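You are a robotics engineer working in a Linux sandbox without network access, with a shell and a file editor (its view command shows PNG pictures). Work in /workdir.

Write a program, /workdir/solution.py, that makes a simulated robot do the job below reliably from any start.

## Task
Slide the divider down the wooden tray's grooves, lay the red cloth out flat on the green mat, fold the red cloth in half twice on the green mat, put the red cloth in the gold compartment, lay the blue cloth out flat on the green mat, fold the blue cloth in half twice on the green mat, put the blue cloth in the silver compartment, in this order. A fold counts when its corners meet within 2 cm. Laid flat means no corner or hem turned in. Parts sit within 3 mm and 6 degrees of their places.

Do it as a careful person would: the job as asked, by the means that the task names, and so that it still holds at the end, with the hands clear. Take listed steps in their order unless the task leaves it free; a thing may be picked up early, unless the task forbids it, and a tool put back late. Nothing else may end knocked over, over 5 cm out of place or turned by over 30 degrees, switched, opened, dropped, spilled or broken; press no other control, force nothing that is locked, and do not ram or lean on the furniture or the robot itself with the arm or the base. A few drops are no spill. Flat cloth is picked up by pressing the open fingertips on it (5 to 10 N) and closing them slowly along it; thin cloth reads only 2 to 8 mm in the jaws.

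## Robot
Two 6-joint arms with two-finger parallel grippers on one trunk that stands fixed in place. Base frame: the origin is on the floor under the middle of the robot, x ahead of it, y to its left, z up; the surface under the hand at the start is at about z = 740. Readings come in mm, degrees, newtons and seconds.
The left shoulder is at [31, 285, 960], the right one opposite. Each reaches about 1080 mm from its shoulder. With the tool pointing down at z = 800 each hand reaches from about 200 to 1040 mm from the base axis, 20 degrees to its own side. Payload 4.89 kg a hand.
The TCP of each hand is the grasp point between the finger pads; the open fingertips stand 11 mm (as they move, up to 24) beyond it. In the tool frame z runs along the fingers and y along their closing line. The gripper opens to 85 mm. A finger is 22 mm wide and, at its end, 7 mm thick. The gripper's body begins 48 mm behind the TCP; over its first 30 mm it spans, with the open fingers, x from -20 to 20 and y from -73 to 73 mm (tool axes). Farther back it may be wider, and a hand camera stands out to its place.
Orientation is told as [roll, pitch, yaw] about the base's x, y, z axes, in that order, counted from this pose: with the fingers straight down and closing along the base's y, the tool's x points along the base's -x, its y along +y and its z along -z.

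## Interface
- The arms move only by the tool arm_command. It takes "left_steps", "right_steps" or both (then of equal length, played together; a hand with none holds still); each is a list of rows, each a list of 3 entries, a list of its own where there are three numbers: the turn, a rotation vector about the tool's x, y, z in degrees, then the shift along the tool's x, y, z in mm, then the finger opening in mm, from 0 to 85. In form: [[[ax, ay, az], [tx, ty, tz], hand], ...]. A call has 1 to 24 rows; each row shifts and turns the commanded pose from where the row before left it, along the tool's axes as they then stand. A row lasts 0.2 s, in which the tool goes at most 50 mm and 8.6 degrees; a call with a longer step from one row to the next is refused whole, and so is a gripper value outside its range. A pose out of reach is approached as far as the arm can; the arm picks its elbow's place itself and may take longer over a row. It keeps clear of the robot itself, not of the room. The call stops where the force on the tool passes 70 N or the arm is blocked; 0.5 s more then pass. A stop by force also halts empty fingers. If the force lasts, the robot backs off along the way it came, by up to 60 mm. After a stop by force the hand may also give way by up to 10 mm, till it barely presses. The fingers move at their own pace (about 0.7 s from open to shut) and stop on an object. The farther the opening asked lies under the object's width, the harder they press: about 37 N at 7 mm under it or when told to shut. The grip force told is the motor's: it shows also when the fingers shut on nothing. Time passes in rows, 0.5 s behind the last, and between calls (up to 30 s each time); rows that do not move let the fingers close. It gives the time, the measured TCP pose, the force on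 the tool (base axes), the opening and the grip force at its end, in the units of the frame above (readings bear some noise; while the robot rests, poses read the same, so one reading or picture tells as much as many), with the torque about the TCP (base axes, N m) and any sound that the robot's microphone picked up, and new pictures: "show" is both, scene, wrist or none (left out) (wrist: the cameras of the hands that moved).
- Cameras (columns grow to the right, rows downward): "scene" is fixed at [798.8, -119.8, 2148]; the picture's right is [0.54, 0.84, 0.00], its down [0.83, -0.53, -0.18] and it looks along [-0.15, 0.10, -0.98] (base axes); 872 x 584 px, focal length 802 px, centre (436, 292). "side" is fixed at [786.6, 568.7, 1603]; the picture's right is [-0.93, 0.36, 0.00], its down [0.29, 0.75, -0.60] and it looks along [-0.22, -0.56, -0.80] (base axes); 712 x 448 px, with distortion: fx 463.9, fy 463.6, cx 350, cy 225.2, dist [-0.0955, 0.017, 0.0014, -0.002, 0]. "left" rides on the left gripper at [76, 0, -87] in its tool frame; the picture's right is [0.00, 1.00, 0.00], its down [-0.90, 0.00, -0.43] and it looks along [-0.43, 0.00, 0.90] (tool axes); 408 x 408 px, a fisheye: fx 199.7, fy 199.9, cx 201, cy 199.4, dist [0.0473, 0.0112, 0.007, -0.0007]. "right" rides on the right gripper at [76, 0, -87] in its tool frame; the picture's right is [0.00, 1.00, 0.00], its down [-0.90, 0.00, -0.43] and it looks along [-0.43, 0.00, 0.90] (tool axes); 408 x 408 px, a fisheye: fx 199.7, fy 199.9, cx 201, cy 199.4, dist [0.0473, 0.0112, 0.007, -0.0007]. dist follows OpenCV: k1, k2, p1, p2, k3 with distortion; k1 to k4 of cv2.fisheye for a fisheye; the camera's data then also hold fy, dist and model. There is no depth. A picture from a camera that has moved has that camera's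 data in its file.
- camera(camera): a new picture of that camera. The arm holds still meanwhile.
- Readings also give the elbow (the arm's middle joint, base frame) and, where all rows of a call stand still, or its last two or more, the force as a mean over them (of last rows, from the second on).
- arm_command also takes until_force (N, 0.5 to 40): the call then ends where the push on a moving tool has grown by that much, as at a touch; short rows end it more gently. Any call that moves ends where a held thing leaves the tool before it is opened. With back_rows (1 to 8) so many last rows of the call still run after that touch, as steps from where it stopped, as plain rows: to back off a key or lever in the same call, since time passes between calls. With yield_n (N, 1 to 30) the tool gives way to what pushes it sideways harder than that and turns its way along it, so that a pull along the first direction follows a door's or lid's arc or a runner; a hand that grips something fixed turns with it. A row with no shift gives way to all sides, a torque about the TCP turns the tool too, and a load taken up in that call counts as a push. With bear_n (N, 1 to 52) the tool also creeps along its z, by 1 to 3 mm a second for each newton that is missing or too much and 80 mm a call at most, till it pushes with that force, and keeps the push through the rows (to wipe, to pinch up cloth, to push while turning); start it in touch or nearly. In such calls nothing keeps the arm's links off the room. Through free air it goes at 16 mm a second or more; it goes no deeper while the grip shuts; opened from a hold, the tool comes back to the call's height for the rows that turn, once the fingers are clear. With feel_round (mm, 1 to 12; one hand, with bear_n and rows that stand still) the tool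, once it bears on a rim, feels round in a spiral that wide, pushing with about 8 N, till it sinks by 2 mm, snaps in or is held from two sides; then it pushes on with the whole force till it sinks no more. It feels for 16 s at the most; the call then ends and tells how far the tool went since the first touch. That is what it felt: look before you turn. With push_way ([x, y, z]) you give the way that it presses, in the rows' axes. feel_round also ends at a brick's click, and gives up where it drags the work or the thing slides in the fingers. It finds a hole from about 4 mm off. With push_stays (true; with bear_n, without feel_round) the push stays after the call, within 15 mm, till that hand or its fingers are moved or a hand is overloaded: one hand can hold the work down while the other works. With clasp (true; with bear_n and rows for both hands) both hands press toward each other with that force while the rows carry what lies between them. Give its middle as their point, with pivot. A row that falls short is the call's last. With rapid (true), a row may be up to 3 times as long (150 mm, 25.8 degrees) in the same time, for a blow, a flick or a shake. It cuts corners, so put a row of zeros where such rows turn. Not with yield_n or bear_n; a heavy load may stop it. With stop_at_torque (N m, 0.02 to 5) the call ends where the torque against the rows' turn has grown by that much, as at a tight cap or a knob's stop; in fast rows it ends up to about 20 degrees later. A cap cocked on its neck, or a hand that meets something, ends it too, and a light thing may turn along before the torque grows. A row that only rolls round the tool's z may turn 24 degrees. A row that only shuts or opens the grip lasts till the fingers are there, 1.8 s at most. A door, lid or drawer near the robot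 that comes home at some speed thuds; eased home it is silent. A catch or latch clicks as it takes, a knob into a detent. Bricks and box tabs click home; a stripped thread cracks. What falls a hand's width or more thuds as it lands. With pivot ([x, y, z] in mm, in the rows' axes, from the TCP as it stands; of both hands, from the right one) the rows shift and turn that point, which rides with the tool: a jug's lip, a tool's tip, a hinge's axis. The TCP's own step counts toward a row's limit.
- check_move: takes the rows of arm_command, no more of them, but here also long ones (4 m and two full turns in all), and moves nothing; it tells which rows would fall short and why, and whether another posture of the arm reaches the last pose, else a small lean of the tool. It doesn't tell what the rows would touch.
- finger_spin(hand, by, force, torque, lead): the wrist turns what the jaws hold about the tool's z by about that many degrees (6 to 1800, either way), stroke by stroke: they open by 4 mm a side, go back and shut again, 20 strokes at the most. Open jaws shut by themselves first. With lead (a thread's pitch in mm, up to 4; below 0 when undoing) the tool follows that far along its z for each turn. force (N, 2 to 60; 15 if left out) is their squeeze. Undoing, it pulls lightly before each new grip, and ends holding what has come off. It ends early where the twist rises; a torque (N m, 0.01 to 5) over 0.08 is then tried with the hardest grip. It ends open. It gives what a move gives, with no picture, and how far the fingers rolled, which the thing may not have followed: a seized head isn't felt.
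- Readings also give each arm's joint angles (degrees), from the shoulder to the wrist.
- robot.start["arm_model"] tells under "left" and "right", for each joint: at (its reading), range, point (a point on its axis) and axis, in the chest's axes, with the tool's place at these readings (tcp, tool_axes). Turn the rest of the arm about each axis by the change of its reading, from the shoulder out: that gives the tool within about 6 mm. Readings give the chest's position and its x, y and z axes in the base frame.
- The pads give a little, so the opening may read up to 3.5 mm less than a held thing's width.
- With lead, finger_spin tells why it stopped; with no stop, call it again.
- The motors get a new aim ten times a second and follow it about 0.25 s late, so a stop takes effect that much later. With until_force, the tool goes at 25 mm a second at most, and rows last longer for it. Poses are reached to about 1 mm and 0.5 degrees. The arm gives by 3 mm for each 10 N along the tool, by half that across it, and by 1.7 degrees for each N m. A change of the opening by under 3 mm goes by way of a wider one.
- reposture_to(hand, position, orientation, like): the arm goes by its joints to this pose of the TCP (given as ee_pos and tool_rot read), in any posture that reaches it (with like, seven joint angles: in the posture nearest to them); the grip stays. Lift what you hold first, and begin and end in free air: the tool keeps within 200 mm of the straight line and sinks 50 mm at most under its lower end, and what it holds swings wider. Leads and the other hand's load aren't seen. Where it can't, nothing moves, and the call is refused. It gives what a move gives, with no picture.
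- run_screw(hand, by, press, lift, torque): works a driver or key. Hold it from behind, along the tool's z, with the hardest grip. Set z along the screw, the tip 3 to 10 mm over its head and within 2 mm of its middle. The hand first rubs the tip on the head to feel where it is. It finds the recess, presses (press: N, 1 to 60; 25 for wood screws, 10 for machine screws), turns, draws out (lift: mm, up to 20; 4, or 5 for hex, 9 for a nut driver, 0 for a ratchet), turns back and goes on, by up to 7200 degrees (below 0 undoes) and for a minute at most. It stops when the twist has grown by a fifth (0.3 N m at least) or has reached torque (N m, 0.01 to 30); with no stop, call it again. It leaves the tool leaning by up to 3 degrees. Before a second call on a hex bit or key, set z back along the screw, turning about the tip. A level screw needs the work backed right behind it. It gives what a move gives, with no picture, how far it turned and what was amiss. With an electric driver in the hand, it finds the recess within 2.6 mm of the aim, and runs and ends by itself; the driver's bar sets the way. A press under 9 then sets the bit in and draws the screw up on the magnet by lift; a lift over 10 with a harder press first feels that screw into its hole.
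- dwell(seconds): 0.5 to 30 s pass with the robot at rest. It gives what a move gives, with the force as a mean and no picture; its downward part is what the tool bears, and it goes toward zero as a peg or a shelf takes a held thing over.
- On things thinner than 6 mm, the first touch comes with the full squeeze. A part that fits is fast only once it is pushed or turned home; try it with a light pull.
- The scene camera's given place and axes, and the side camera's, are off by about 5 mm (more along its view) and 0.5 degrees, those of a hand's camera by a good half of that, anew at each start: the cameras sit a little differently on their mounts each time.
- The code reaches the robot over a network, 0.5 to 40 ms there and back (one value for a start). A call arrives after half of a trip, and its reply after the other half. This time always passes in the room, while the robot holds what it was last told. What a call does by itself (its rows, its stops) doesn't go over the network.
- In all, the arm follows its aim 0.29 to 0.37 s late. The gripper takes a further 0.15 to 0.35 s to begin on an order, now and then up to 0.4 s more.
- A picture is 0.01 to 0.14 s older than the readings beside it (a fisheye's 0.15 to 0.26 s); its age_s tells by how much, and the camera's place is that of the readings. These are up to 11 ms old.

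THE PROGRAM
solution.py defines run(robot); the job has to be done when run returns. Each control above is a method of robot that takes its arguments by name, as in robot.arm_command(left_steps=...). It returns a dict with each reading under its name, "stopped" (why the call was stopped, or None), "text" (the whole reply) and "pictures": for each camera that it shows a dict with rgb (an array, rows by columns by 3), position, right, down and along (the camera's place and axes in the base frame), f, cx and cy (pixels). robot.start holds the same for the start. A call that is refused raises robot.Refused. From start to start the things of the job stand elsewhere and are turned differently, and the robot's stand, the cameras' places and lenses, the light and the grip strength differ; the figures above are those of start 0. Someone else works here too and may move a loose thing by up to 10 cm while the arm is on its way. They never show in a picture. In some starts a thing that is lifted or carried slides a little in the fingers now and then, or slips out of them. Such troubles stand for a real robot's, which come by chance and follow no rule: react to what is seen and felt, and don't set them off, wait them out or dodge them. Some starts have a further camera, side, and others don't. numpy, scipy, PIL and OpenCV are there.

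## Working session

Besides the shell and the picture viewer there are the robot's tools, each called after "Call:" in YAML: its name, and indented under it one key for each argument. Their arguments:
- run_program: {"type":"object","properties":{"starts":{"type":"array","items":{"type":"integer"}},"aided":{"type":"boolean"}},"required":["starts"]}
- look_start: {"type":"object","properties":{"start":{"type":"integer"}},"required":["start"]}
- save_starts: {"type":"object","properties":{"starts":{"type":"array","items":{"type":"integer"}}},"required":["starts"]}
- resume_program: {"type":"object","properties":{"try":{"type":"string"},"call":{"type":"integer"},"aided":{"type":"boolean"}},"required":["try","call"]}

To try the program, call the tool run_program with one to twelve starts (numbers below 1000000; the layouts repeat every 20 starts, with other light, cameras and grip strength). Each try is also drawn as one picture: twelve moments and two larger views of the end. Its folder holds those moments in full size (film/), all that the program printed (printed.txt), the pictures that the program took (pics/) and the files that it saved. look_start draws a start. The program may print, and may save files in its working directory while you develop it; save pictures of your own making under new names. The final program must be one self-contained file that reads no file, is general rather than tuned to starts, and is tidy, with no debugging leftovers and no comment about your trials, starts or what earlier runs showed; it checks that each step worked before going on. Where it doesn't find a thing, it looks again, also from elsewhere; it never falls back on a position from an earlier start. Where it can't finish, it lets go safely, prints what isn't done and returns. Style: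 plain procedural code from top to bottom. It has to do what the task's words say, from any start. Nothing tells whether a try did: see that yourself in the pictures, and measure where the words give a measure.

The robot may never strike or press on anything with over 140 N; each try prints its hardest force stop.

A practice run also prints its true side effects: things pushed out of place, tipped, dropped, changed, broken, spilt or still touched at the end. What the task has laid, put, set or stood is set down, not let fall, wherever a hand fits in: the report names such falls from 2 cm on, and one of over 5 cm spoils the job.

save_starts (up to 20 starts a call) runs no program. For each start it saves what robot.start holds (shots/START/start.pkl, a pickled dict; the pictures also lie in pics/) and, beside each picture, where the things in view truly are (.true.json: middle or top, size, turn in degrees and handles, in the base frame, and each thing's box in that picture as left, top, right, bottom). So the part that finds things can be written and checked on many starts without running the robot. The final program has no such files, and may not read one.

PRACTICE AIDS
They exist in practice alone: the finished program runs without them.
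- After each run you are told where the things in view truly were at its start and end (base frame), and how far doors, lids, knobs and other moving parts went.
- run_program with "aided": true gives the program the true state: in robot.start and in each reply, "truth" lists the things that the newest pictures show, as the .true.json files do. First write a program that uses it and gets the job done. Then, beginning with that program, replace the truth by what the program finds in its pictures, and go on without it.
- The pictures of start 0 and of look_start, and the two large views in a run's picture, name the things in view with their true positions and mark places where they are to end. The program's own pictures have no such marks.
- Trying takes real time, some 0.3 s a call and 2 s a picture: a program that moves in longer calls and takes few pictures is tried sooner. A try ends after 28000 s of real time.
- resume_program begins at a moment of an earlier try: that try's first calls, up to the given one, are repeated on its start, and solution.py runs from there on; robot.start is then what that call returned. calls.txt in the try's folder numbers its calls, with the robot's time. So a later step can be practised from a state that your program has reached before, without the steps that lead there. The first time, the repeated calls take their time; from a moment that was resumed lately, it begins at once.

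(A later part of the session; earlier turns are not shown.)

View /workdir/pics/a.png

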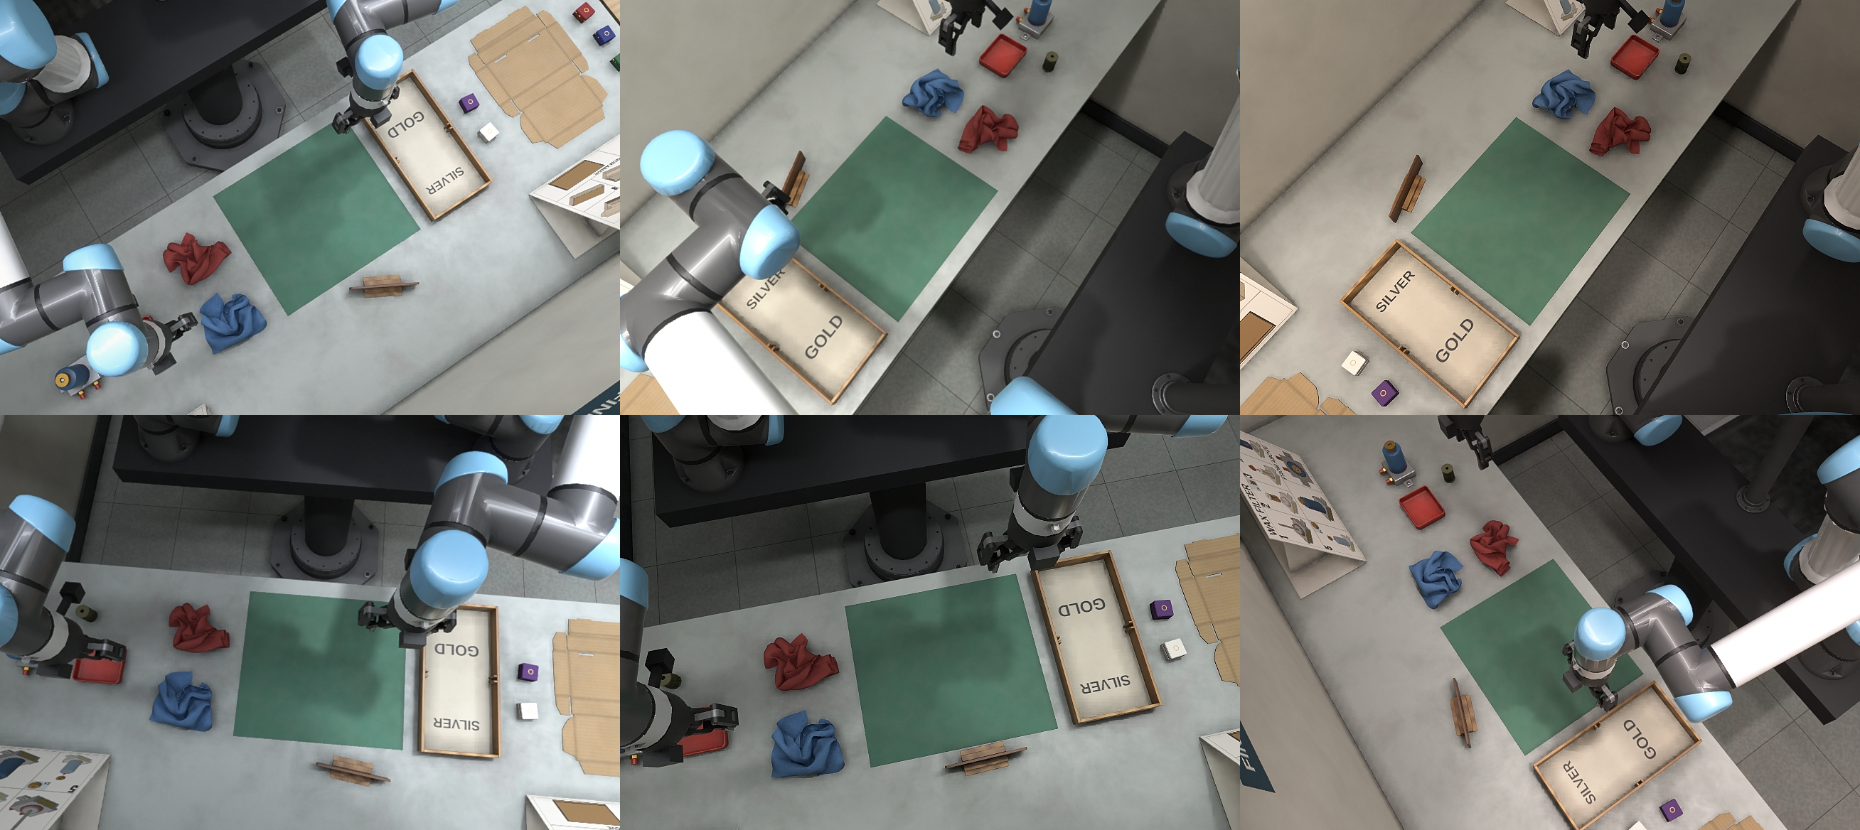

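```bash
cd /workdir; ls; wc -l src/*.py; cat build.sh; cat src/a_base.py
```

```text
T.py
__pycache__
build.sh
ce.py
cr.py
cu.py
dev
dims.py
ed.py
fl.py
fo.py
gg.py
gs.py
hz.py
li.py
ls.py
lv.py
lw.py
mo.py
mock.py
mont.py
ms.py
op.py
pics
pk.py
pl.py
pp.py
pv.py
qv.py
reach.py
runs
seg.py
shots
sl.py
solution.py
sq.py
src
st.py
start0
summ.py
tb.py
tg.py
tr.py
vm.py
   361 src/a_base.py
   354 src/a_base_019.py
   639 src/b_cloth.py
   488 src/b_cloth_012.py
   558 src/b_cloth_013.py
   606 src/b_cloth_014.py
   548 src/b_cloth_015.py
   544 src/b_cloth_015pre.py
   556 src/b_cloth_016.py
   596 src/b_cloth_019.py
   628 src/b_cloth_020.py
   389 src/c_tray.py
   276 src/c_tray_015.py
   375 src/c_tray_019.py
    45 src/dbg.py
    19 src/e10.py
    28 src/e13.py
    29 src/e15.py
    24 src/e17.py
    33 src/e9.py
    11 src/e_t.py
    29 src/z_run.py
  7136 total
#!/bin/bash
cd /workdir/src && cat a_base.py dbg.py "$@" > ../solution.py && python3 -m py_compile ../solution.py && echo built
import re

import cv2
import numpy as np
from scipy.ndimage import gaussian_filter1d
from scipy.spatial.transform import Rotation
import time, pickle, traceback  #dbg

HANDS = ('left', 'right')
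SIDE = {'left': 1, 'right': -1}
FINGERS_DOWN = np.diag([-1.0, 1.0, -1.0])
TIP = 25.0                      # fingertips beyond the TCP, fingers nearly shut
HALF_FINGER = 11.0
CAMERA_PLACE = np.array([76.0, 0.0, -87.0])
CAMERA_TILT = 25.5
TABLE = 740.0                   # until it has been felt
AHEAD = np.array([650.0, 0.0])

state = {}


def log(*a):  #dbg
    with open('log.txt', 'a') as f:  #dbg
        print('%6.1f' % state['reply']['clock'], *[short(x) for x in a], file=f)  #dbg


# ---------------------------------------------------------------- geometry

def unit(v):
    return np.asarray(v, float) / np.linalg.norm(v)


def across(v):
    return np.array([-v[1], v[0]])


def at(xy, z):
    return np.array([xy[0], xy[1], z], float)


def heading(degrees):
    return np.array([np.cos(np.radians(degrees)), np.sin(np.radians(degrees))])


def angle_of(v):
    return np.degrees(np.arctan2(v[1], v[0]))


def wrap(degrees, period=360.0, middle=0.0):
    return (degrees - middle + period / 2) % period - period / 2 + middle


def distance(a, b):
    return float(np.linalg.norm(np.asarray(a) - np.asarray(b)))


def tilted(axis, degrees):
    """Turn about a level axis."""
    return Rotation.from_rotvec(np.radians(degrees) * at(axis, 0)).as_matrix()


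def yawed(degrees):
    return Rotation.from_euler('z', degrees, degrees=True).as_matrix()


def turned(v, degrees):
    return yawed(degrees)[:2, :2] @ v


def down(yaw):
    """Tool axes with the fingers pointing down."""
    return yawed(yaw) @ FINGERS_DOWN


def fit_line(points):
    """A point, the direction and the largest deviation of the best line."""
    middle = points.mean(0)
    way = np.linalg.svd(points - middle, full_matrices=False)[2][0]
    if way @ (points[-1] - points[0]) < 0:
        way = -way
    return middle, way, np.abs((points - middle) @ across(way)).max()


def crossing(a, b):
    return a[0] + np.linalg.solve(np.c_[a[1], -b[1]], b[0] - a[0])[0] * a[1]


def area(outline):
    x, y = outline.T
    return 0.5 * np.sum(x * np.roll(y, -1) - y * np.roll(x, -1))


def bounding_box(points):
    """Middle, direction of the long sides, length and width."""
    middle, (a, b), turn = cv2.minAreaRect(points.astype(np.float32))
    return np.array(middle), heading(turn if a >= b else turn + 90), max(a, b), min(a, b)


# ---------------------------------------------------------------- moving

def measured(hand):
    reply = state['reply']
    turn = Rotation.from_euler('xyz', reply[hand + '_tool_rot'], degrees=True).as_matrix()
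    return np.array(reply[hand + '_ee_pos'], float), turn @ FINGERS_DOWN


def place_of(hand):
    return state['aim'][hand][0]


def axes_of(hand):
    return state['aim'][hand][1]


def opening_of(hand):
    return state['reply'][hand + '_opening']


def fill_in(hand, way):
    """A waypoint is (place, axes, opening); None keeps the value before it."""
    last = (*state['aim'][hand], state['grip'][hand])
    full = [last]
    for point in way:
        last = tuple(old if new is None else new for old, new in zip(last, point))
        full.append(last)
    return full


def rows_needed(a, b, step):
    turn = np.degrees(Rotation.from_matrix(a[1].T @ b[1]).magnitude())
    return max(1, int(np.ceil(max(distance(a[0], b[0]) / step, turn / 8.4))))


def rows_between(a, b, count):
    axes = a[1]
    turn = Rotation.from_matrix(axes.T @ b[1]).as_rotvec() / count
    shift = (np.asarray(b[0], float) - a[0]) / count
    rows = []
    for _ in range(count):
        rows.append([np.degrees(turn).tolist(), (axes.T @ shift).tolist(), float(b[2])])
        axes = axes @ Rotation.from_rotvec(turn).as_matrix()
    return rows


def move(ways, step=48.0, rest=0, **options):
    """Takes the hands together through their waypoints and returns why it stopped, or None."""
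    full = {h: fill_in(h, list(way) + [(None, None, None)] * rest) for h, way in ways.items()}
    rows, legs = {h: [] for h in ways}, []
    for leg in range(len(next(iter(full.values()))) - 1):
        count = max(rows_needed(way[leg], way[leg + 1], step) for way in full.values())
        legs += [leg] * count
        for h, way in full.items():
            rows[h] += rows_between(way[leg], way[leg + 1], count)
    t0 = time.time()  #dbg
    for first in range(0, len(legs), 24):
        reply = state['reply'] = state['robot'].arm_command(
            **{h + '_steps': r[first:first + 24] for h, r in rows.items()}, **options)
        if reply['stopped'] or 'out of reach' in reply['text']:
            break
    if reply.get('truth'): state['truth'] = reply['truth']  #dbg
    extra = [l for l in reply['text'].splitlines() if not l.startswith(('left_', 'right_', 'chest', 'clock', 'left joints', 'right joints'))]  #dbg
    log('move', len(legs), 'real %.0f' % (time.time() - t0), *['| %s e%s p%s r%s f%s o%s g%s' % (h[0], np.round(measured(h)[0] - full[h][-1][0]).astype(int).tolist(), np.round(reply[h + '_ee_pos'], 1).tolist(), np.round(reply[h + '_tool_rot']).astype(int).tolist(), np.round(reply[h + '_wrist_force']).astype(int).tolist(), reply[h + '_opening'], round(reply[h + '_gripper_force'])) for h in ways], *(['EXTRA'] + extra if extra else []))  #dbg
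    row = re.search(r'stopped in row (\d+)', reply['text'])
    leg = legs[min(first + int(row.group(1)), len(legs)) - 1] if row else legs[-1]
    for h, way in full.items():
        place, axes, state['grip'][h] = way[leg + 1]
        if reply['stopped'] or 'out of reach' in reply['text']:
            place, axes = measured(h)
        state['aim'][h] = (np.asarray(place, float), axes)
    if 'bear_n' in options:
        state['aim'] = {h: (measured(h)[0], axes_of(h)) for h in HANDS}
    if reply['stopped'] and 'left the tool' in reply['text']:
        move({h: way[leg + 1:] for h, way in full.items()}, step, **options)
        return 'slipped'
    return reply['stopped'] or ('out of reach' if 'out of reach' in reply['text'] else None)


def settle(ways, **options):
    """A move through free air, after which the poses are counted from the measured ones."""
    stopped = move(ways, rest=1, **options)
    state['aim'].update({h: measured(h) for h in ways})
    return stopped


def shifted(hand, xy=(0, 0), z=0.0, opening=None):
    return place_of(hand) + at(xy, z), None, opening


def parked(hand):
    return [520.0, 420.0 * SIDE[hand], 1000.0], down(-45 * SIDE[hand]), None


def other(hand):
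    return 'right' if hand == 'left' else 'left'


def let_go():
    """Sets down whatever the hands hold, opens them and takes them clear."""
    holding = [h for h in HANDS if state['grip'][h] == 0 and opening_of(h) > 0.8]
    if holding:
        move({h: [(at(place_of(h), state['z'] + TIP + 15), None, None)] for h in holding}, step=5, until_force=5)
        move({h: [(None, None, 20)] for h in holding}, rest=1)
    move({h: [(at(place_of(h), max(place_of(h)[2], state['z'] + 130)), None, None)] for h in HANDS})
    move({h: [(None, None, 85), (None, None, 85), parked(h)] for h in HANDS})


# ---------------------------------------------------------------- pictures

def project(picture, points):
    d = np.asarray(points, float) - picture['position']
    x, y, z = d @ picture['right'], d @ picture['down'], d @ picture['along']
    if picture.get('model') == 'fisheye':
        r = np.maximum(np.hypot(x, y), 1e-9)
        t = np.arctan2(r, z)
        k = picture['dist']
        scale = t * (1 + k[0] * t**2 + k[1] * t**4 + k[2] * t**6 + k[3] * t**8) / r
    else:
        scale = 1 / z
    u = picture['cx'] + picture['f'] * x * scale
    v = picture['cy'] + picture.get('fy', picture['f']) * y * scale
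    return np.stack([u, v], -1)


def sample(picture, points):
    """The picture's colours at a grid of points in the base frame."""
    uv = project(picture, points).astype(np.float32)
    return cv2.remap(picture['rgb'], uv[..., 0], uv[..., 1], cv2.INTER_CUBIC).astype(np.float32)


def plane_view(picture, middle, way, along, aside, height):
    """A level plane this high over the mat, with rows along way and columns across it."""
    xy = middle + along[:, None, None] * way + aside[None, :, None] * across(way)
    return sample(picture, np.dstack([xy, np.full(xy.shape[:2], state['z'] + height)]))


def top_view(picture, middle, half, height):
    """1 mm a pixel, rows along x and columns along y."""
    steps = np.arange(-half, half + 1.0)
    return plane_view(picture, middle, heading(0), steps, steps, height)


def outlines(mask, middle, least):
    """Outlines of the patches in a top view, anticlockwise in steps of 1 mm."""
    mask = cv2.morphologyEx(mask.astype(np.uint8), cv2.MORPH_OPEN, np.ones((3, 3), np.uint8))
    found = []
    for contour in cv2.findContours(mask, cv2.RETR_EXTERNAL, cv2.CHAIN_APPROX_NONE)[0]:
        if cv2.contourArea(contour) < least:
            continue
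        points = contour[:, 0, ::-1] - len(mask) // 2 + np.asarray(middle, float)
        points = gaussian_filter1d(points if area(points) > 0 else points[::-1], 1.2, axis=0, mode='wrap')
        points = np.vstack([points, points[:1]])
        run = np.r_[0, np.cumsum(np.linalg.norm(np.diff(points, axis=0), axis=1))]
        steps = np.arange(0, run[-1])
        found.append(np.c_[np.interp(steps, run, points[:, 0]), np.interp(steps, run, points[:, 1])])
    return found


def coloured(picture, view, colour):
    """Where a view shows this colour."""
    r, g, b = cv2.split(cv2.GaussianBlur(view, (0, 0), 0.8) * picture['balance'])
    total = r + g + b + 25
    if colour == 'red':
        return (r - np.maximum(g, b) > 0.13 * total) & (g - b < 0.25 * (r - g))
    if colour == 'blue':
        return (b - g > 0.035 * total) & (b - r > 0.11 * total)
    if colour == 'dark wood':
        return (r - b > 0.05 * total) & (g - b > 0.11 * (r - b)) & (g - b < 0.41 * (r - b))
    if colour == 'green':
        return (g - b > 0.015 * total) & (g - r > 0.07 * total)
    return (r - b > np.maximum(0.06 * total, 11)) & (g - b > 0.25 * (r - g)) & (r - g > 0.015 * total)


def tool_frame(picture):
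    sin, cos = np.sin(np.radians(CAMERA_TILT)), np.cos(np.radians(CAMERA_TILT))
    x = -cos * picture['down'] - sin * picture['along']
    z = -sin * picture['down'] + cos * picture['along']
    axes = np.column_stack([x, picture['right'], z])
    return picture['position'] - axes @ CAMERA_PLACE, axes


def white_balance(picture):
    """Gains that turn the pale parts of a wide view grey."""
    pixels = picture['rgb'].reshape(-1, 3).astype(np.float32)
    bright = pixels.max(1)
    pale = pixels[(bright > 80) & (bright < 250) & (bright - pixels.min(1) < 0.22 * bright)]
    white = np.median(pale, 0) if len(pale) > 500 else np.ones(3)
    return (white.mean() / white).astype(np.float32)


def snap(camera):
    reply = state['robot'].camera(camera=camera)
    if reply.get('truth'): state['truth'] = reply['truth']  #dbg
    picture = dict(reply['pictures'][camera])
    for key in ('position', 'right', 'down', 'along'):
        picture[key] = np.array(picture[key], float)
    if camera not in state['balance'] or picture['position'][2] > state['z'] + 260:
        state['balance'][camera] = white_balance(picture)
    picture['balance'] = state['balance'][camera]
    if camera in state['mount']:
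        picture['position'] += tool_frame(picture)[1] @ state['mount'][camera]
    return picture


def view_from(hand, xy, height, yaw=0.0):
    move({hand: [(at(xy, state['z'] + height), down(yaw), 85)], other(hand): [parked(other(hand))]}, rest=2)
    return snap(hand)


def search(finder, *what):
    """Looks over the table from one place after another until the finder has an answer."""
    for hand, y in (('left', 0), ('right', -200), ('left', 250), ('scene', 0)):
        if hand == 'scene':
            move({h: [parked(h)] for h in HANDS})
        picture = snap(hand) if hand == 'scene' else view_from(hand, AHEAD + [45, y], 350)
        found = finder(picture, *what)
        save(picture, 'search_' + finder.__name__)  #dbg
        log('SEARCH', finder.__name__, hand, y, found if found is None or len(found) < 5 else found.mean(0))  #dbg
        if found is not None:
            return found
    return None


def mount_error(picture):
    """How far a hand camera sits off its given place, judged by where it sees the open fingertips."""
    place, axes = tool_frame(picture)
    steps = np.arange(-12, 12.1, 0.2)
    normals, offsets = [], []
    for sign in (1, -1):
        tip = np.array([9.1, sign * 46.0, 9.6])
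        y, z = np.meshgrid(tip[1] + steps, tip[2] + steps)
        grey = sample(picture, place + np.stack([np.full_like(y, tip[0]), y, z], -1) @ axes.T)[..., 1]
        finger, ground = np.percentile(grey[:30], 15), np.median(grey[-10:])
        dark = grey < 0.4 * finger + 0.6 * ground
        wide = np.nonzero(dark.sum(1) > 17)[0]
        if ground < finger + 25 or not len(wide) or not 20 < wide.max() < len(steps) - 12:
            return None
        seen = tip + [0, steps[dark[wide.max() - 8]].mean(), steps[wide.max()]]
        ray = unit(seen - CAMERA_PLACE)
        normals.append(np.eye(3) - np.outer(ray, ray))
        offsets.append(normals[-1] @ (tip - CAMERA_PLACE))
    error = np.linalg.lstsq(np.vstack(normals), np.concatenate(offsets), rcond=None)[0]
    return error if np.linalg.norm(error) < 10 else None


def calibrate(hand):
    """Holds the open fingers over the plain mat to find the hand camera's true place."""
    for yaw in (-45, -90, 0):
        error = mount_error(view_from(hand, state['mat'], 110, yaw * SIDE[hand]))
        log('MOUNT', hand, error)  #dbg
        if error is not None:
            state['mount'][hand] = error
            return


def begin(robot):
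    state.update(robot=robot, reply=robot.start, z=TABLE, mount={}, balance={}, dice=np.random.default_rng(0))
    state['aim'] = {h: measured(h) for h in HANDS}
    state['grip'] = {h: 85.0 for h in HANDS}
    state['truth'] = robot.start.get('truth') or []  #dbg
```

```bash
cd /workdir; cat src/b_cloth.py | head -480
```

```text
# ---------------------------------------------------------------- seeing cloth

CLOTH = 254.0                   # side of a cloth
PINCH = 28.0                    # opening from which a ridge is gathered
MAT_HALF = np.array([175.0, 195.0])
STEEPEST = 0.4                  # least share of y in the line between the two hands


def nearest_patch(picture, colour, xy, half, height, within):
    patches = outlines(coloured(picture, top_view(picture, xy, half, height), colour), xy, 5000)
    patches = [patch for patch in patches if distance(patch.mean(0), xy) < within]
    return min(patches, key=lambda patch: distance(patch.mean(0), xy), default=None)


def cloth_in(picture, colour):
    outline = nearest_patch(picture, colour, state['mat'], 550, 15, 440)
    return None if outline is None else outline.mean(0)


def look_at_cloth(colour, xy, height=195.0, thickness=2.0, tag=''):
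    """The outline of the cloth round xy, or None."""
    picture = view_from('left' if xy[1] > 150 else 'right', xy + [55, 0], height)
    outline = nearest_patch(picture, colour, xy, 280, thickness, 120)
    keep(picture, xy, colour, outline, tag)  #dbg
    return outline


def find_cloth(colour, tag=''):
    """The cloth's outline, on the mat or wherever else it lies; or None."""
    outline = look_at_cloth(colour, state['mat'], tag=tag)
    for _ in range(3):
        rough = search(cloth_in, colour) if outline is None else None
        if rough is None:
            break
        outline = look_at_cloth(colour, rough, 170, tag='pile')
    return outline


def straight_run(outline, start, sign):
    """Index of the point up to which the outline runs straight on from a corner."""
    count = len(outline)
    length = 12
    while length < min(300, count // 2):
        part = outline[(start + sign * np.arange(3, length + 4)) % count]
        if np.abs((part - part[0]) @ across(unit(part[-1] - part[0]))).max() > 2.5 + 0.025 * length:
            break
        length += 4
    part = outline[(start + sign * np.arange(3, length)) % count]
    aside = across(unit(part[max(5, len(part) - 25)] - part[0]))
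    reach = (part - part[0]) @ unit(part[-1] - part[0]) - 3 * np.abs((part - part[0]) @ aside)
    return (start + sign * (3 + np.argmax(reach))) % count


def find_corners(outline):
    """The outline's corners; the lower the doubt, the more one looks like a corner of the cloth itself."""
    count = len(outline)
    before, after = outline - np.roll(outline, 12, 0), np.roll(outline, -12, 0) - outline
    bend = wrap(angle_of(after.T) - angle_of(before.T))
    corners = []
    for i in range(count):
        if bend[i] < min(40, bend.max()) or bend[i] < bend[np.arange(i - 10, i + 11) % count].max():
            continue
        a = fit_line(outline[np.arange(i - 26, i - 3) % count])
        b = fit_line(outline[np.arange(i + 4, i + 27) % count])
        inner = 180 - wrap(angle_of(b[1]) - angle_of(a[1]))
        tip = crossing(a, b) if 35 < inner < 145 else outline[i]
        blunt = distance(tip, outline[i])
        tip = tip if blunt <= 5 else outline[i]
        ends = [outline[straight_run(outline, i, sign)] for sign in (-1, 1)]
        shortest = min(distance(end, tip) for end in ends)
        doubt = (abs(inner - 90) / 12 + max(0, blunt - 2) / 1.5 + max(0, a[2] + b[2] - 1.2)
                 - min(shortest, 100) / 50)
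        corners.append(dict(index=i, tip=tip, ends=ends, ways=[-a[1], b[1]], into=unit(b[1] - a[1]), doubt=doubt))
    return corners


def four_corners(outline):
    """Corners of a roughly four-sided outline, anticlockwise, and how far each side strays from straight."""
    middle, way, _, _ = bounding_box(outline)
    ends = [np.argmax((outline - middle) @ turned(way, 45 + 90 * k)) for k in range(4)]
    sides = [np.roll(outline, -a, 0)[:(b - a) % len(outline) + 1] for a, b in zip(ends, ends[1:] + ends[:1])]
    if min(len(side) for side in sides) < 50:
        return outline[ends], np.full(4, 99.0)
    lines = [fit_line(side[6:-6]) for side in sides]
    corners = np.array([crossing(lines[k - 1], lines[k]) for k in range(4)])
    return corners, np.array([line[2] for line in lines])


def side_middles(corners):
    return (corners + np.roll(corners, -1, 0)) / 2


def measures(outline):
    """Width and length of a four-sided outline, its worst flaw and how far it is out of square, all in mm."""
    corners, strays = four_corners(outline)
    middles = side_middles(corners)
    width, length = sorted([distance(middles[0], middles[2]), distance(middles[1], middles[3])])
    blunt = [np.linalg.norm(outline - corner, axis=1).min() - 3 for corner in corners]
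    askew = abs(distance(corners[0], corners[2]) - distance(corners[1], corners[3]))
    log('MEASURES', width, length, 'stray', strays, 'blunt', np.array(blunt) + 3, 'askew', askew, 'sides', np.linalg.norm(corners - np.roll(corners, -1, 0), axis=1))  #dbg
    return width, length, max(*strays, *blunt), askew


def nearest(outline, xy):
    return outline[np.argmin(np.linalg.norm(outline - xy, axis=1))]


def bluntest(outline):
    """The corner of a spread cloth that the outline misses by most, and by how many mm."""
    return max(((corner, distance(corner, nearest(outline, corner))) for corner in four_corners(outline)[0]),
               key=lambda found: found[1])


def unevenness(outline):
    """How far a cloth falls short of its full square, in mm."""
    if coverage(outline) < 0.88:
        return np.inf
    corners, strays = four_corners(outline)
    spans = [distance(*(nearest(outline, corners[i] + (corners[j] - corners[i]) * share)
                        for i, j in ((k - 1, k), (k - 2, k - 3))))
             for k in (0, 1) for share in (0.13, 0.3, 0.5, 0.7, 0.87)]
    askew = abs(distance(corners[0], corners[2]) - distance(corners[1], corners[3]))
    log('UNEVEN', 'blunt', np.array([distance(c, nearest(outline, c)) for c in corners]), 'stray', strays, 'span', min(spans), 'askew', askew)  #dbg
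    return max(1.6 * bluntest(outline)[1] - 1, 1.3 * strays.max(), CLOTH - 3 - min(spans), askew / 2)


def edge_ahead(outline, xy, way):
    """Where a finger that goes from xy along way leaves the cloth."""
    track = (outline - xy)[np.abs((outline - xy) @ across(way)) < HALF_FINGER] @ way
    return xy + way * np.percentile(track[track > 0], 75)


def coverage(outline):
    return area(outline) / CLOTH**2


def on_mat(outline):
    return (np.abs(outline - state['mat']) < MAT_HALF).all()


def is_halved(outline):
    width, length, flaw, askew = measures(outline)
    corners = four_corners(outline)[0]
    ends = np.sort(np.linalg.norm(corners - np.roll(corners, -1, 0), axis=1))[:2]
    return 116 < ends[0] and ends[1] < 134 and 240 < length < 262 and flaw < 11 and askew < 16


def is_quartered(outline):
    width, length, flaw, askew = measures(outline)
    return 112 < width and length < 138 and flaw < 9.5 and askew < 14


# ---------------------------------------------------------------- gripping cloth

def tip_pose(xy, height, axes, opening=None):
    """Waypoint with the fingertips this high over the mat."""
    return at(xy, state['z'] + height + HALF_FINGER * abs(axes[2, 0])) - axes[:, 2] * TIP, axes, opening


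def tip_of(hand):
    return (place_of(hand) + axes_of(hand)[:, 2] * TIP)[:2]


def bear(hands, force, **options):
    return move({h: [(None, None, None)] * 2 for h in hands}, bear_n=force, **options)


def lift_off(hands):
    move({h: [shifted(h, z=15), shifted(h, z=60), shifted(h, z=100, opening=85)] for h in hands})


def touch(spots, opening, force):
    """Sets the fingertips down on spots, given as {hand: (xy, axes)}, and presses. True once they all bear."""
    if settle({h: [tip_pose(xy - axes[:2, 2] * 60, 110, axes, opening), tip_pose(xy, 45, axes, opening)]
               for h, (xy, axes) in spots.items()}):
        lift_off(spots)
        return False
    if not move({h: [tip_pose(xy, height, axes, opening) for height in (12, 4)] for h, (xy, axes) in spots.items()}):
        for _ in range(4):
            bear(spots, force)
            if min(state['reply'][h + '_wrist_force'][2] for h in spots) > 0.5 * force:
                return True
    lift_off(spots)
    return False


def holds(hands):
    return all(state['grip'][h] == 0 and opening_of(h) > 0.8 for h in hands)


def squeeze(hands):
    """Shuts the fingers anew where they have come to rest with too little force."""
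    for wider in (4.5, 6, 7.5):
        weak = [h for h in hands if holds([h]) and state['reply'][h + '_gripper_force'] < 13]
        if weak:
            before = [(opening_of(h), state['reply'][h + '_gripper_force']) for h in weak]  #dbg
            move({h: [(None, None, max(wider, opening_of(h) - 1))] for h in weak}, rest=1)
            move({h: [(None, None, 0)] for h in weak}, rest=1)
            log('SQUEEZE', wider, before, [(opening_of(h), state['reply'][h + '_gripper_force']) for h in weak])  #dbg


def pinch(spots, opening, force=7, pinned=(0, 0)):
    """Gathers a ridge of cloth between the fingers. The finger on the side of pinned stays where it is."""
    if not touch(spots, opening, force):
        state['missed'] += [xy for xy, _ in spots.values()]
        log('PINCH', 'no touch')  #dbg
        return False
    log('MOMENT', [(state['reply'][h + '_moment'], state['reply'][h + '_wrist_force']) for h in spots])  #dbg
    stages = np.linspace(opening, 0, round(opening / 5.5) + 1)[1:]
    move({h: [shifted(h, np.multiply(pinned, (opening - stage) / 2), opening=stage) for stage in stages]
          for h in spots}, rest=2, bear_n=force)
    if max(opening_of(h) for h in spots) > 3.2:
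        move({h: [shifted(h, z=3)] for h in spots}, rest=3)
    squeeze(spots)
    log('PINCH', [opening_of(h) for h in spots], [round(state['reply'][h + '_gripper_force']) for h in spots])  #dbg
    state['missed'] += [spots[h][0] for h in spots if not holds([h])]
    return holds(spots)


def iron_out(hands, opening, outward=(0, 0), pull=0.0):
    """Lets go of ridges by smoothing them down, then draws the cloth outward by pull."""
    hands = [h for h in hands if state['grip'][h] == 0]
    if hands:
        bear(hands, 4)
        move({h: [shifted(h, np.multiply(outward, stage / 2), opening=stage) for stage in np.linspace(0, opening, 7)[1:]]
              + [shifted(h, np.multiply(outward, opening / 2 + pull))] for h in hands}, step=7, rest=1, bear_n=4)
        lift_off(hands)


def foothold(outline, xy, closing, opening):
    """The place nearest to xy at which both fingertips stand on the cloth."""
    feet = [closing * end * (opening / 2 + 5) + across(closing) * side * 7 for end in (1, -1) for side in (1, -1)]
    shifts = [heading(turn) * reach for reach in range(0, 25, 3) for turn in range(0, 360, 15)]
    contour = outline.astype(np.float32)
    return next((xy + shift for shift in shifts
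                 if all(cv2.pointPolygonTest(contour, tuple(xy + shift + foot), False) > 0 for foot in feet)), xy)


def misses_near(xy):
    return sum(distance(xy, spot) < 40 for spot in state['missed'])


def hand_for(xy):
    return 'left' if xy[1] > state['mat'][1] else 'right'


def left_first(a, b):
    return (a, b) if a[1] > b[1] else (b, a)


def side_by_side(a, b, leans=None, tilt=0.0):
    """Spots for both hands, closing across the line from b to a and leaning apart where they are close."""
    along = unit(a - b)
    if leans is None:
        leans = [np.clip((135 - distance(a, b)) / 4, 0, 18)] * 2
    turn = angle_of(along) - 90
    return {h: (xy, tilted(along, tilt) @ tilted(across(along), lean * SIDE[h]) @ down(turn - 90 * SIDE[h]))
            for h, xy, lean in zip(HANDS, (a, b), leans)}, turn


def carry(spots, stations, **options):
    """Moves both hands as a pair. A station is: middle, height, turn of the pair, span, tilt."""
    first_turn = angle_of(spots['left'][0] - spots['right'][0]) - 90
    ways = {h: [] for h in HANDS}
    for middle, height, turn, span, tilt in stations:
        along = heading(90 + turn)
        for h in HANDS:
            axes = tilted(along, tilt) @ yawed(turn - first_turn) @ spots[h][1]
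            ways[h].append(tip_pose(middle + SIDE[h] * along * span / 2, height, axes))
    return move(ways, **options)


def slide(a, b, shift, turn=0.0):
    """Presses on two points of the cloth and slides it over the mat."""
    spots, _ = side_by_side(*left_first(a, b))
    if touch(spots, 4, 5):
        arms = {h: place_of(h)[:2] - (a + b) / 2 for h in HANDS}
        move({h: [(place_of(h) + at(shift * part + turned(arm, turn * part) * (1 + part / 80) - arm, 0),
                   yawed(turn * part) @ axes_of(h), None) for part in (1 / 3, 2 / 3, 1)] for h, arm in arms.items()},
             step=9, rest=1, bear_n=5)
        lift_off(HANDS)


# ---------------------------------------------------------------- laying flat

def room_at(xy):
    """Distance from the tray's walls and its divider."""
    middle, way = state['tray']
    x, y = np.abs([(xy - middle) @ way, (xy - middle) @ across(way)])
    beyond = np.array([x, y]) - np.array(TRAY) / 2
    return np.linalg.norm(np.maximum(beyond, 0)) if beyond.max() > 0 else min(x, -beyond.max() - WALL)


def best_grip(outline, corners):
    """Where one hand should take the cloth, and the way into the cloth from there."""
    middle = outline.mean(0)
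    depth = variant('depth', 30, 46)
    grips = [(c['tip'] + c['into'] * (depth + 10 * min(misses_near(c['tip']), 3)), c['into'],
              c['doubt'] - distance(c['tip'], middle) / 60 + 2 * misses_near(c['tip'])) for c in corners]
    grips += [(point + unit(middle - point) * 28, unit(middle - point), 6 + 2 * misses_near(point))
              for point in outline[::25]]
    return min(grips, key=lambda grip: grip[2] + 5 * max(0, 50 - room_at(grip[0]))
               + 6 * (distance(grip[0], state['dropped']) < 70) + state['dice'].uniform(0, state['tries'] / 2))[:2]


def shake_out(outline, xy, into):
    """Hangs the cloth from one point, shakes it and draws it out across the mat, that point first."""
    hand, misses = hand_for(xy), misses_near(xy)
    yaw = wrap(angle_of(into) + 90 * (1 + misses % 2), 180, -30 * SIDE[hand])
    opening = PINCH + 4 + (8 * min(misses, 3) if room_at(xy) > 70 else 0)
    if room_at(xy) > 70:
        xy = foothold(outline, xy, heading(yaw + 90), opening)
    move({hand: [tip_pose(xy, 140, down(yaw), opening)], other(hand): [parked(other(hand))]})
    if not pinch({hand: (xy, down(yaw))}, opening):
        return iron_out([hand], opening)
    turns = {course: wrap(course + 180 - angle_of(into)) for course in (45, -45, -135 * SIDE[hand])}
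    course = min(turns, key=lambda course: abs(yaw + turns[course] + 30 * SIDE[hand]) + abs(course))
    way, turn = heading(course), turns[course]
    high, start, end = state['mat'] - way * 90, state['mat'] - way * 165, state['mat'] + way * 140
    axes = down(yaw + turn)
    move({hand: [tip_pose(xy, 140, down(yaw)), tip_pose((xy + high) / 2, 320, down(yaw + turn / 2)),
                 tip_pose(high, 370, axes)]})
    if holds([hand]):
        move({hand: [shifted(hand, z=40), shifted(hand, z=-30)] * 2 + [shifted(hand)]}, step=150, rapid=True)
    move({hand: [tip_pose(start, 320, axes), tip_pose(end - way * 30, 60, axes), tip_pose(end + way * 22, 42, axes)]},
         step=40, rest=1)
    move({hand: [tip_pose(end - way * 16, 6, axes)]}, step=12)
    iron_out([hand], opening + 16, way * (1 - misses % 2))
    state.update(missed=[], dropped=end)


def best_hem(outline, corners):
    """The most promising piece of hem for two hands: its ends, the left one first, and the way into the cloth."""
    best, best_score = None, 0
    for corner in corners:
        for k in (0, 1):
            ends = [(corner['ends'][k], None)]
            ends += [(c['tip'], c) for c in corners if c is not corner and c['doubt'] < 2.5
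                     and (c['index'] - corner['index']) * (2 * k - 1) % len(outline) < 1.2 * CLOTH]
            for end, second in ends:
                length = distance(end, corner['tip'])
                if corner['doubt'] > 1.5 + 3 * (coverage(outline) > 0.7) or not 105 < length < 1.05 * CLOTH:
                    continue
                along = unit(end - corner['tip'])
                steep = abs(along[1]) < STEEPEST
                if along @ corner['ways'][k] < 0.8 or (second and -along @ second['ways'][1 - k] < 0.8):
                    continue
                if (steep and coverage(outline) < 0.5) or min(room_at(end), room_at(corner['tip'])) < 30:
                    continue
                score = (length / 60 - corner['doubt'] + 3 * (coverage(outline) > 0.7) - 1.2 * steep
                         + (0.5 - second['doubt'] + np.clip((length - 200) / 12, 0, 4.2) if second else 0)
                         - 3.5 * (misses_near(end) + misses_near(corner['tip']))
                         + state['dice'].uniform(-1, 1) * state['tries'] / 10)
                if score > best_score:
                    pair = left_first(corner['tip'], end if second else end - along * 6)
                    best, best_score = (*pair, across(along) * (2 * k - 1)), score
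    return best


def bring_round(outline, turn):
    """Turns the cloth where it lies and slides it to the middle of the mat."""
    middle, along = outline.mean(0), heading(90 - turn / 2)
    aside = np.abs((outline - middle) @ across(along))
    a, b = (outline[np.argmax((outline - middle) @ way - 2 * aside)] - way * 26 for way in (along, -along))
    log('ROUND', turn)  #dbg
    if distance(a, b) > 75:
        slide(a, b, state['mat'] - (a + b) / 2 - turned(bounding_box(outline)[0] - (a + b) / 2, turn), turn)


def lay_by_hem(outline, a, b, inward):
    """Hangs the cloth from a hem with both hands and draws it down onto the mat. Returns the way it was drawn."""
    along = unit(a - b)
    opening = PINCH + 7 * min(2, misses_near(a) + misses_near(b))
    a, b = (foothold(outline, xy + inward * (8 + opening / 2), inward, opening)
            for xy in (a - along * 14, b + along * 14))
    if distance(a, b) < 72:
        state['missed'] += [a, b]
        return None
    spots, turn = side_by_side(a, b)
    if not pinch(spots, opening):
        again = {h: (xy + inward * 12, axes) for h, (xy, axes) in spots.items() if not holds([h])}
        if len(again) > 1 or not pinch(again, opening + 8):
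            return iron_out(HANDS, opening)
    middle, span = (a + b) / 2, distance(a, b) - 1
    way = -np.sign(inward @ heading(turn)) * heading(0)
    hang = CLOTH - opening - 8
    end = state['mat'] + way * (CLOTH / 2 - opening + (35 if span > 0.75 * CLOTH else -8))
    start = end - way * (hang + 85)
    high = state['mat'] - way * 80
    top = hang + (25 if span > 0.75 * CLOTH else 75)
    carry(spots, [(middle, 40, turn, span, 0), (middle, 110, turn, span, 0),
                  ((middle + high) / 2, top, turn / 2, span, 0), (high, top, 0, span, 0)], rest=1)
    if span < CLOTH - 37 and holds(HANDS):
        carry(spots, [(high, top, 0, 1.1 * CLOTH, 0)], until_force=3)
        log('SPAN', distance(tip_of('left'), tip_of('right')) - 4, 'from', span)  #dbg
        span = distance(tip_of('left'), tip_of('right')) - 4
    carry(spots, [(start, top, 0, span, 0), (start, hang + 18, 0, span, 0), (start + way * 45, hang - 5, 0, span, 0),
                  (end - way * 20, 45, 0, span, 0), (end + way * 8, 24, 0, span, 0)], step=35, rest=1)
    carry(spots, [(end - way * 8, 6, 0, span, 0)], step=10)
    iron_out(HANDS, opening, way, 6)
    state.update(missed=[], dropped=end)
    return way


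def smooth(outline, drawn):
    """Draws the cloth back by the two corners that trailed, which rolls out the hem that led."""
    corners, strays = four_corners(outline)
    k = np.argmin(side_middles(corners) @ drawn)
    a, b = corners[k], corners[(k + 1) % 4]
    along, inward = unit(b - a), across(unit(b - a))
    length = min(75, MAT_HALF[0] - 8 - max(abs(corner[0] - state['mat'][0]) for corner in (a, b)))
    if coverage(outline) < 0.78 or strays[k] > 15 or length < 20:
        return False
    log('SMOOTH', length)  #dbg
    slide(a + inward * 10 + along * 14, b + inward * 10 - along * 14, -inward * length)
    return True


def open_flap(outline, corner):
    """Undoes a corner that is creased in: lifts it, brushes it back over the mat and irons it outward."""
    k = np.argmin(np.linalg.norm(outline - corner, axis=1))
    spot, inward = outline[k], across(fit_line(outline[np.arange(k - 8, k + 9) % len(outline)])[1])
    hand, flap = hand_for(spot), min(distance(spot, corner), 30)
    how = variant('repair', 'edge', 'deep')
    depth, opening = (2, 30) if how == 'edge' else (flap + 8, 26)
    log('FLICK', spot, inward, flap)  #dbg
    axes = down(wrap(angle_of(inward) + 90, 180, -30 * SIDE[hand]))
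    move({other(hand): [parked(other(hand))]})
    if pinch({hand: (spot + inward * (depth + opening / 2), axes)}, opening, pinned=inward):
        xy, leaning = tip_of(hand), tilted(across(inward), 42) @ axes
        save(snap(hand), 'flap')  #dbg
        move({hand: [tip_pose(xy + inward * 10, 50, axes)]}, step=20, rest=1)
        save(snap(hand), 'flap')  #dbg
        move({hand: [tip_pose(xy - inward * 30, 30, leaning)]}, step=20, rest=1)
        save(snap(hand), 'flap')  #dbg
        move({hand: [tip_pose(xy - inward * 20, 8, leaning), tip_pose(xy + inward * 5, 6, leaning)]}, step=8, rest=1)
        save(snap(hand), 'flap')  #dbg
        move({hand: [tip_pose(xy + inward * 10, 5, axes)]}, step=8)
    iron_out([hand], opening + depth + flap, -inward, 14)


def any_hem(outline):
    """A side of a cloth that lies spread, picked at random."""
    corners = four_corners(outline)[0]
    k = np.argmax(side_middles(corners) @ heading(180 * state['dice'].integers(2) + state['dice'].uniform(-55, 55)))
    a, b = corners[k], corners[(k + 1) % 4]
    return (*left_first(a, b), across(unit(b - a)))


def lay_flat(colour, drawn):
    """Works the cloth until it lies flat on the mat; returns its outline, or None."""
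    state.update(missed=[], dropped=np.zeros(2))
    nearly, opened = 0, 0
    for state['tries'] in range(60):
        budget()  #dbg
        outline = find_cloth(colour, tag='it%d' % state['tries'])
        if outline is None:
            return None
        flaw, spread = unevenness(outline), coverage(outline) > 0.925
        log('FLAW', 99 if flaw > 99 else flaw, coverage(outline))  #dbg
        if drawn is not None and flaw > 5 and smooth(outline, drawn):
            drawn = None
        elif flaw < min(8 + nearly, 11):
            if on_mat(outline):
                return outline
            drawn = bring_round(outline, -wrap(angle_of(bounding_box(outline)[1]), 90))
        elif spread and opened < 2 and bluntest(outline)[1] > 7:
            drawn, opened = open_flap(outline, bluntest(outline)[0]), opened + 1
        else:
            corners = find_corners(outline)
            hem = best_hem(outline, corners) if distance(outline.mean(0), state['mat']) < 160 else None
            if spread and nearly:
                hem = any_hem(outline)
            log('HEM', hem)  #dbg
            if hem is not None and abs(hem[2][0]) < STEEPEST:
                drawn = bring_round(outline, wrap(45 * np.sign(hem[2][1]) - angle_of(hem[2])))
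                continue
            nearly, opened = nearly + spread, 0
```

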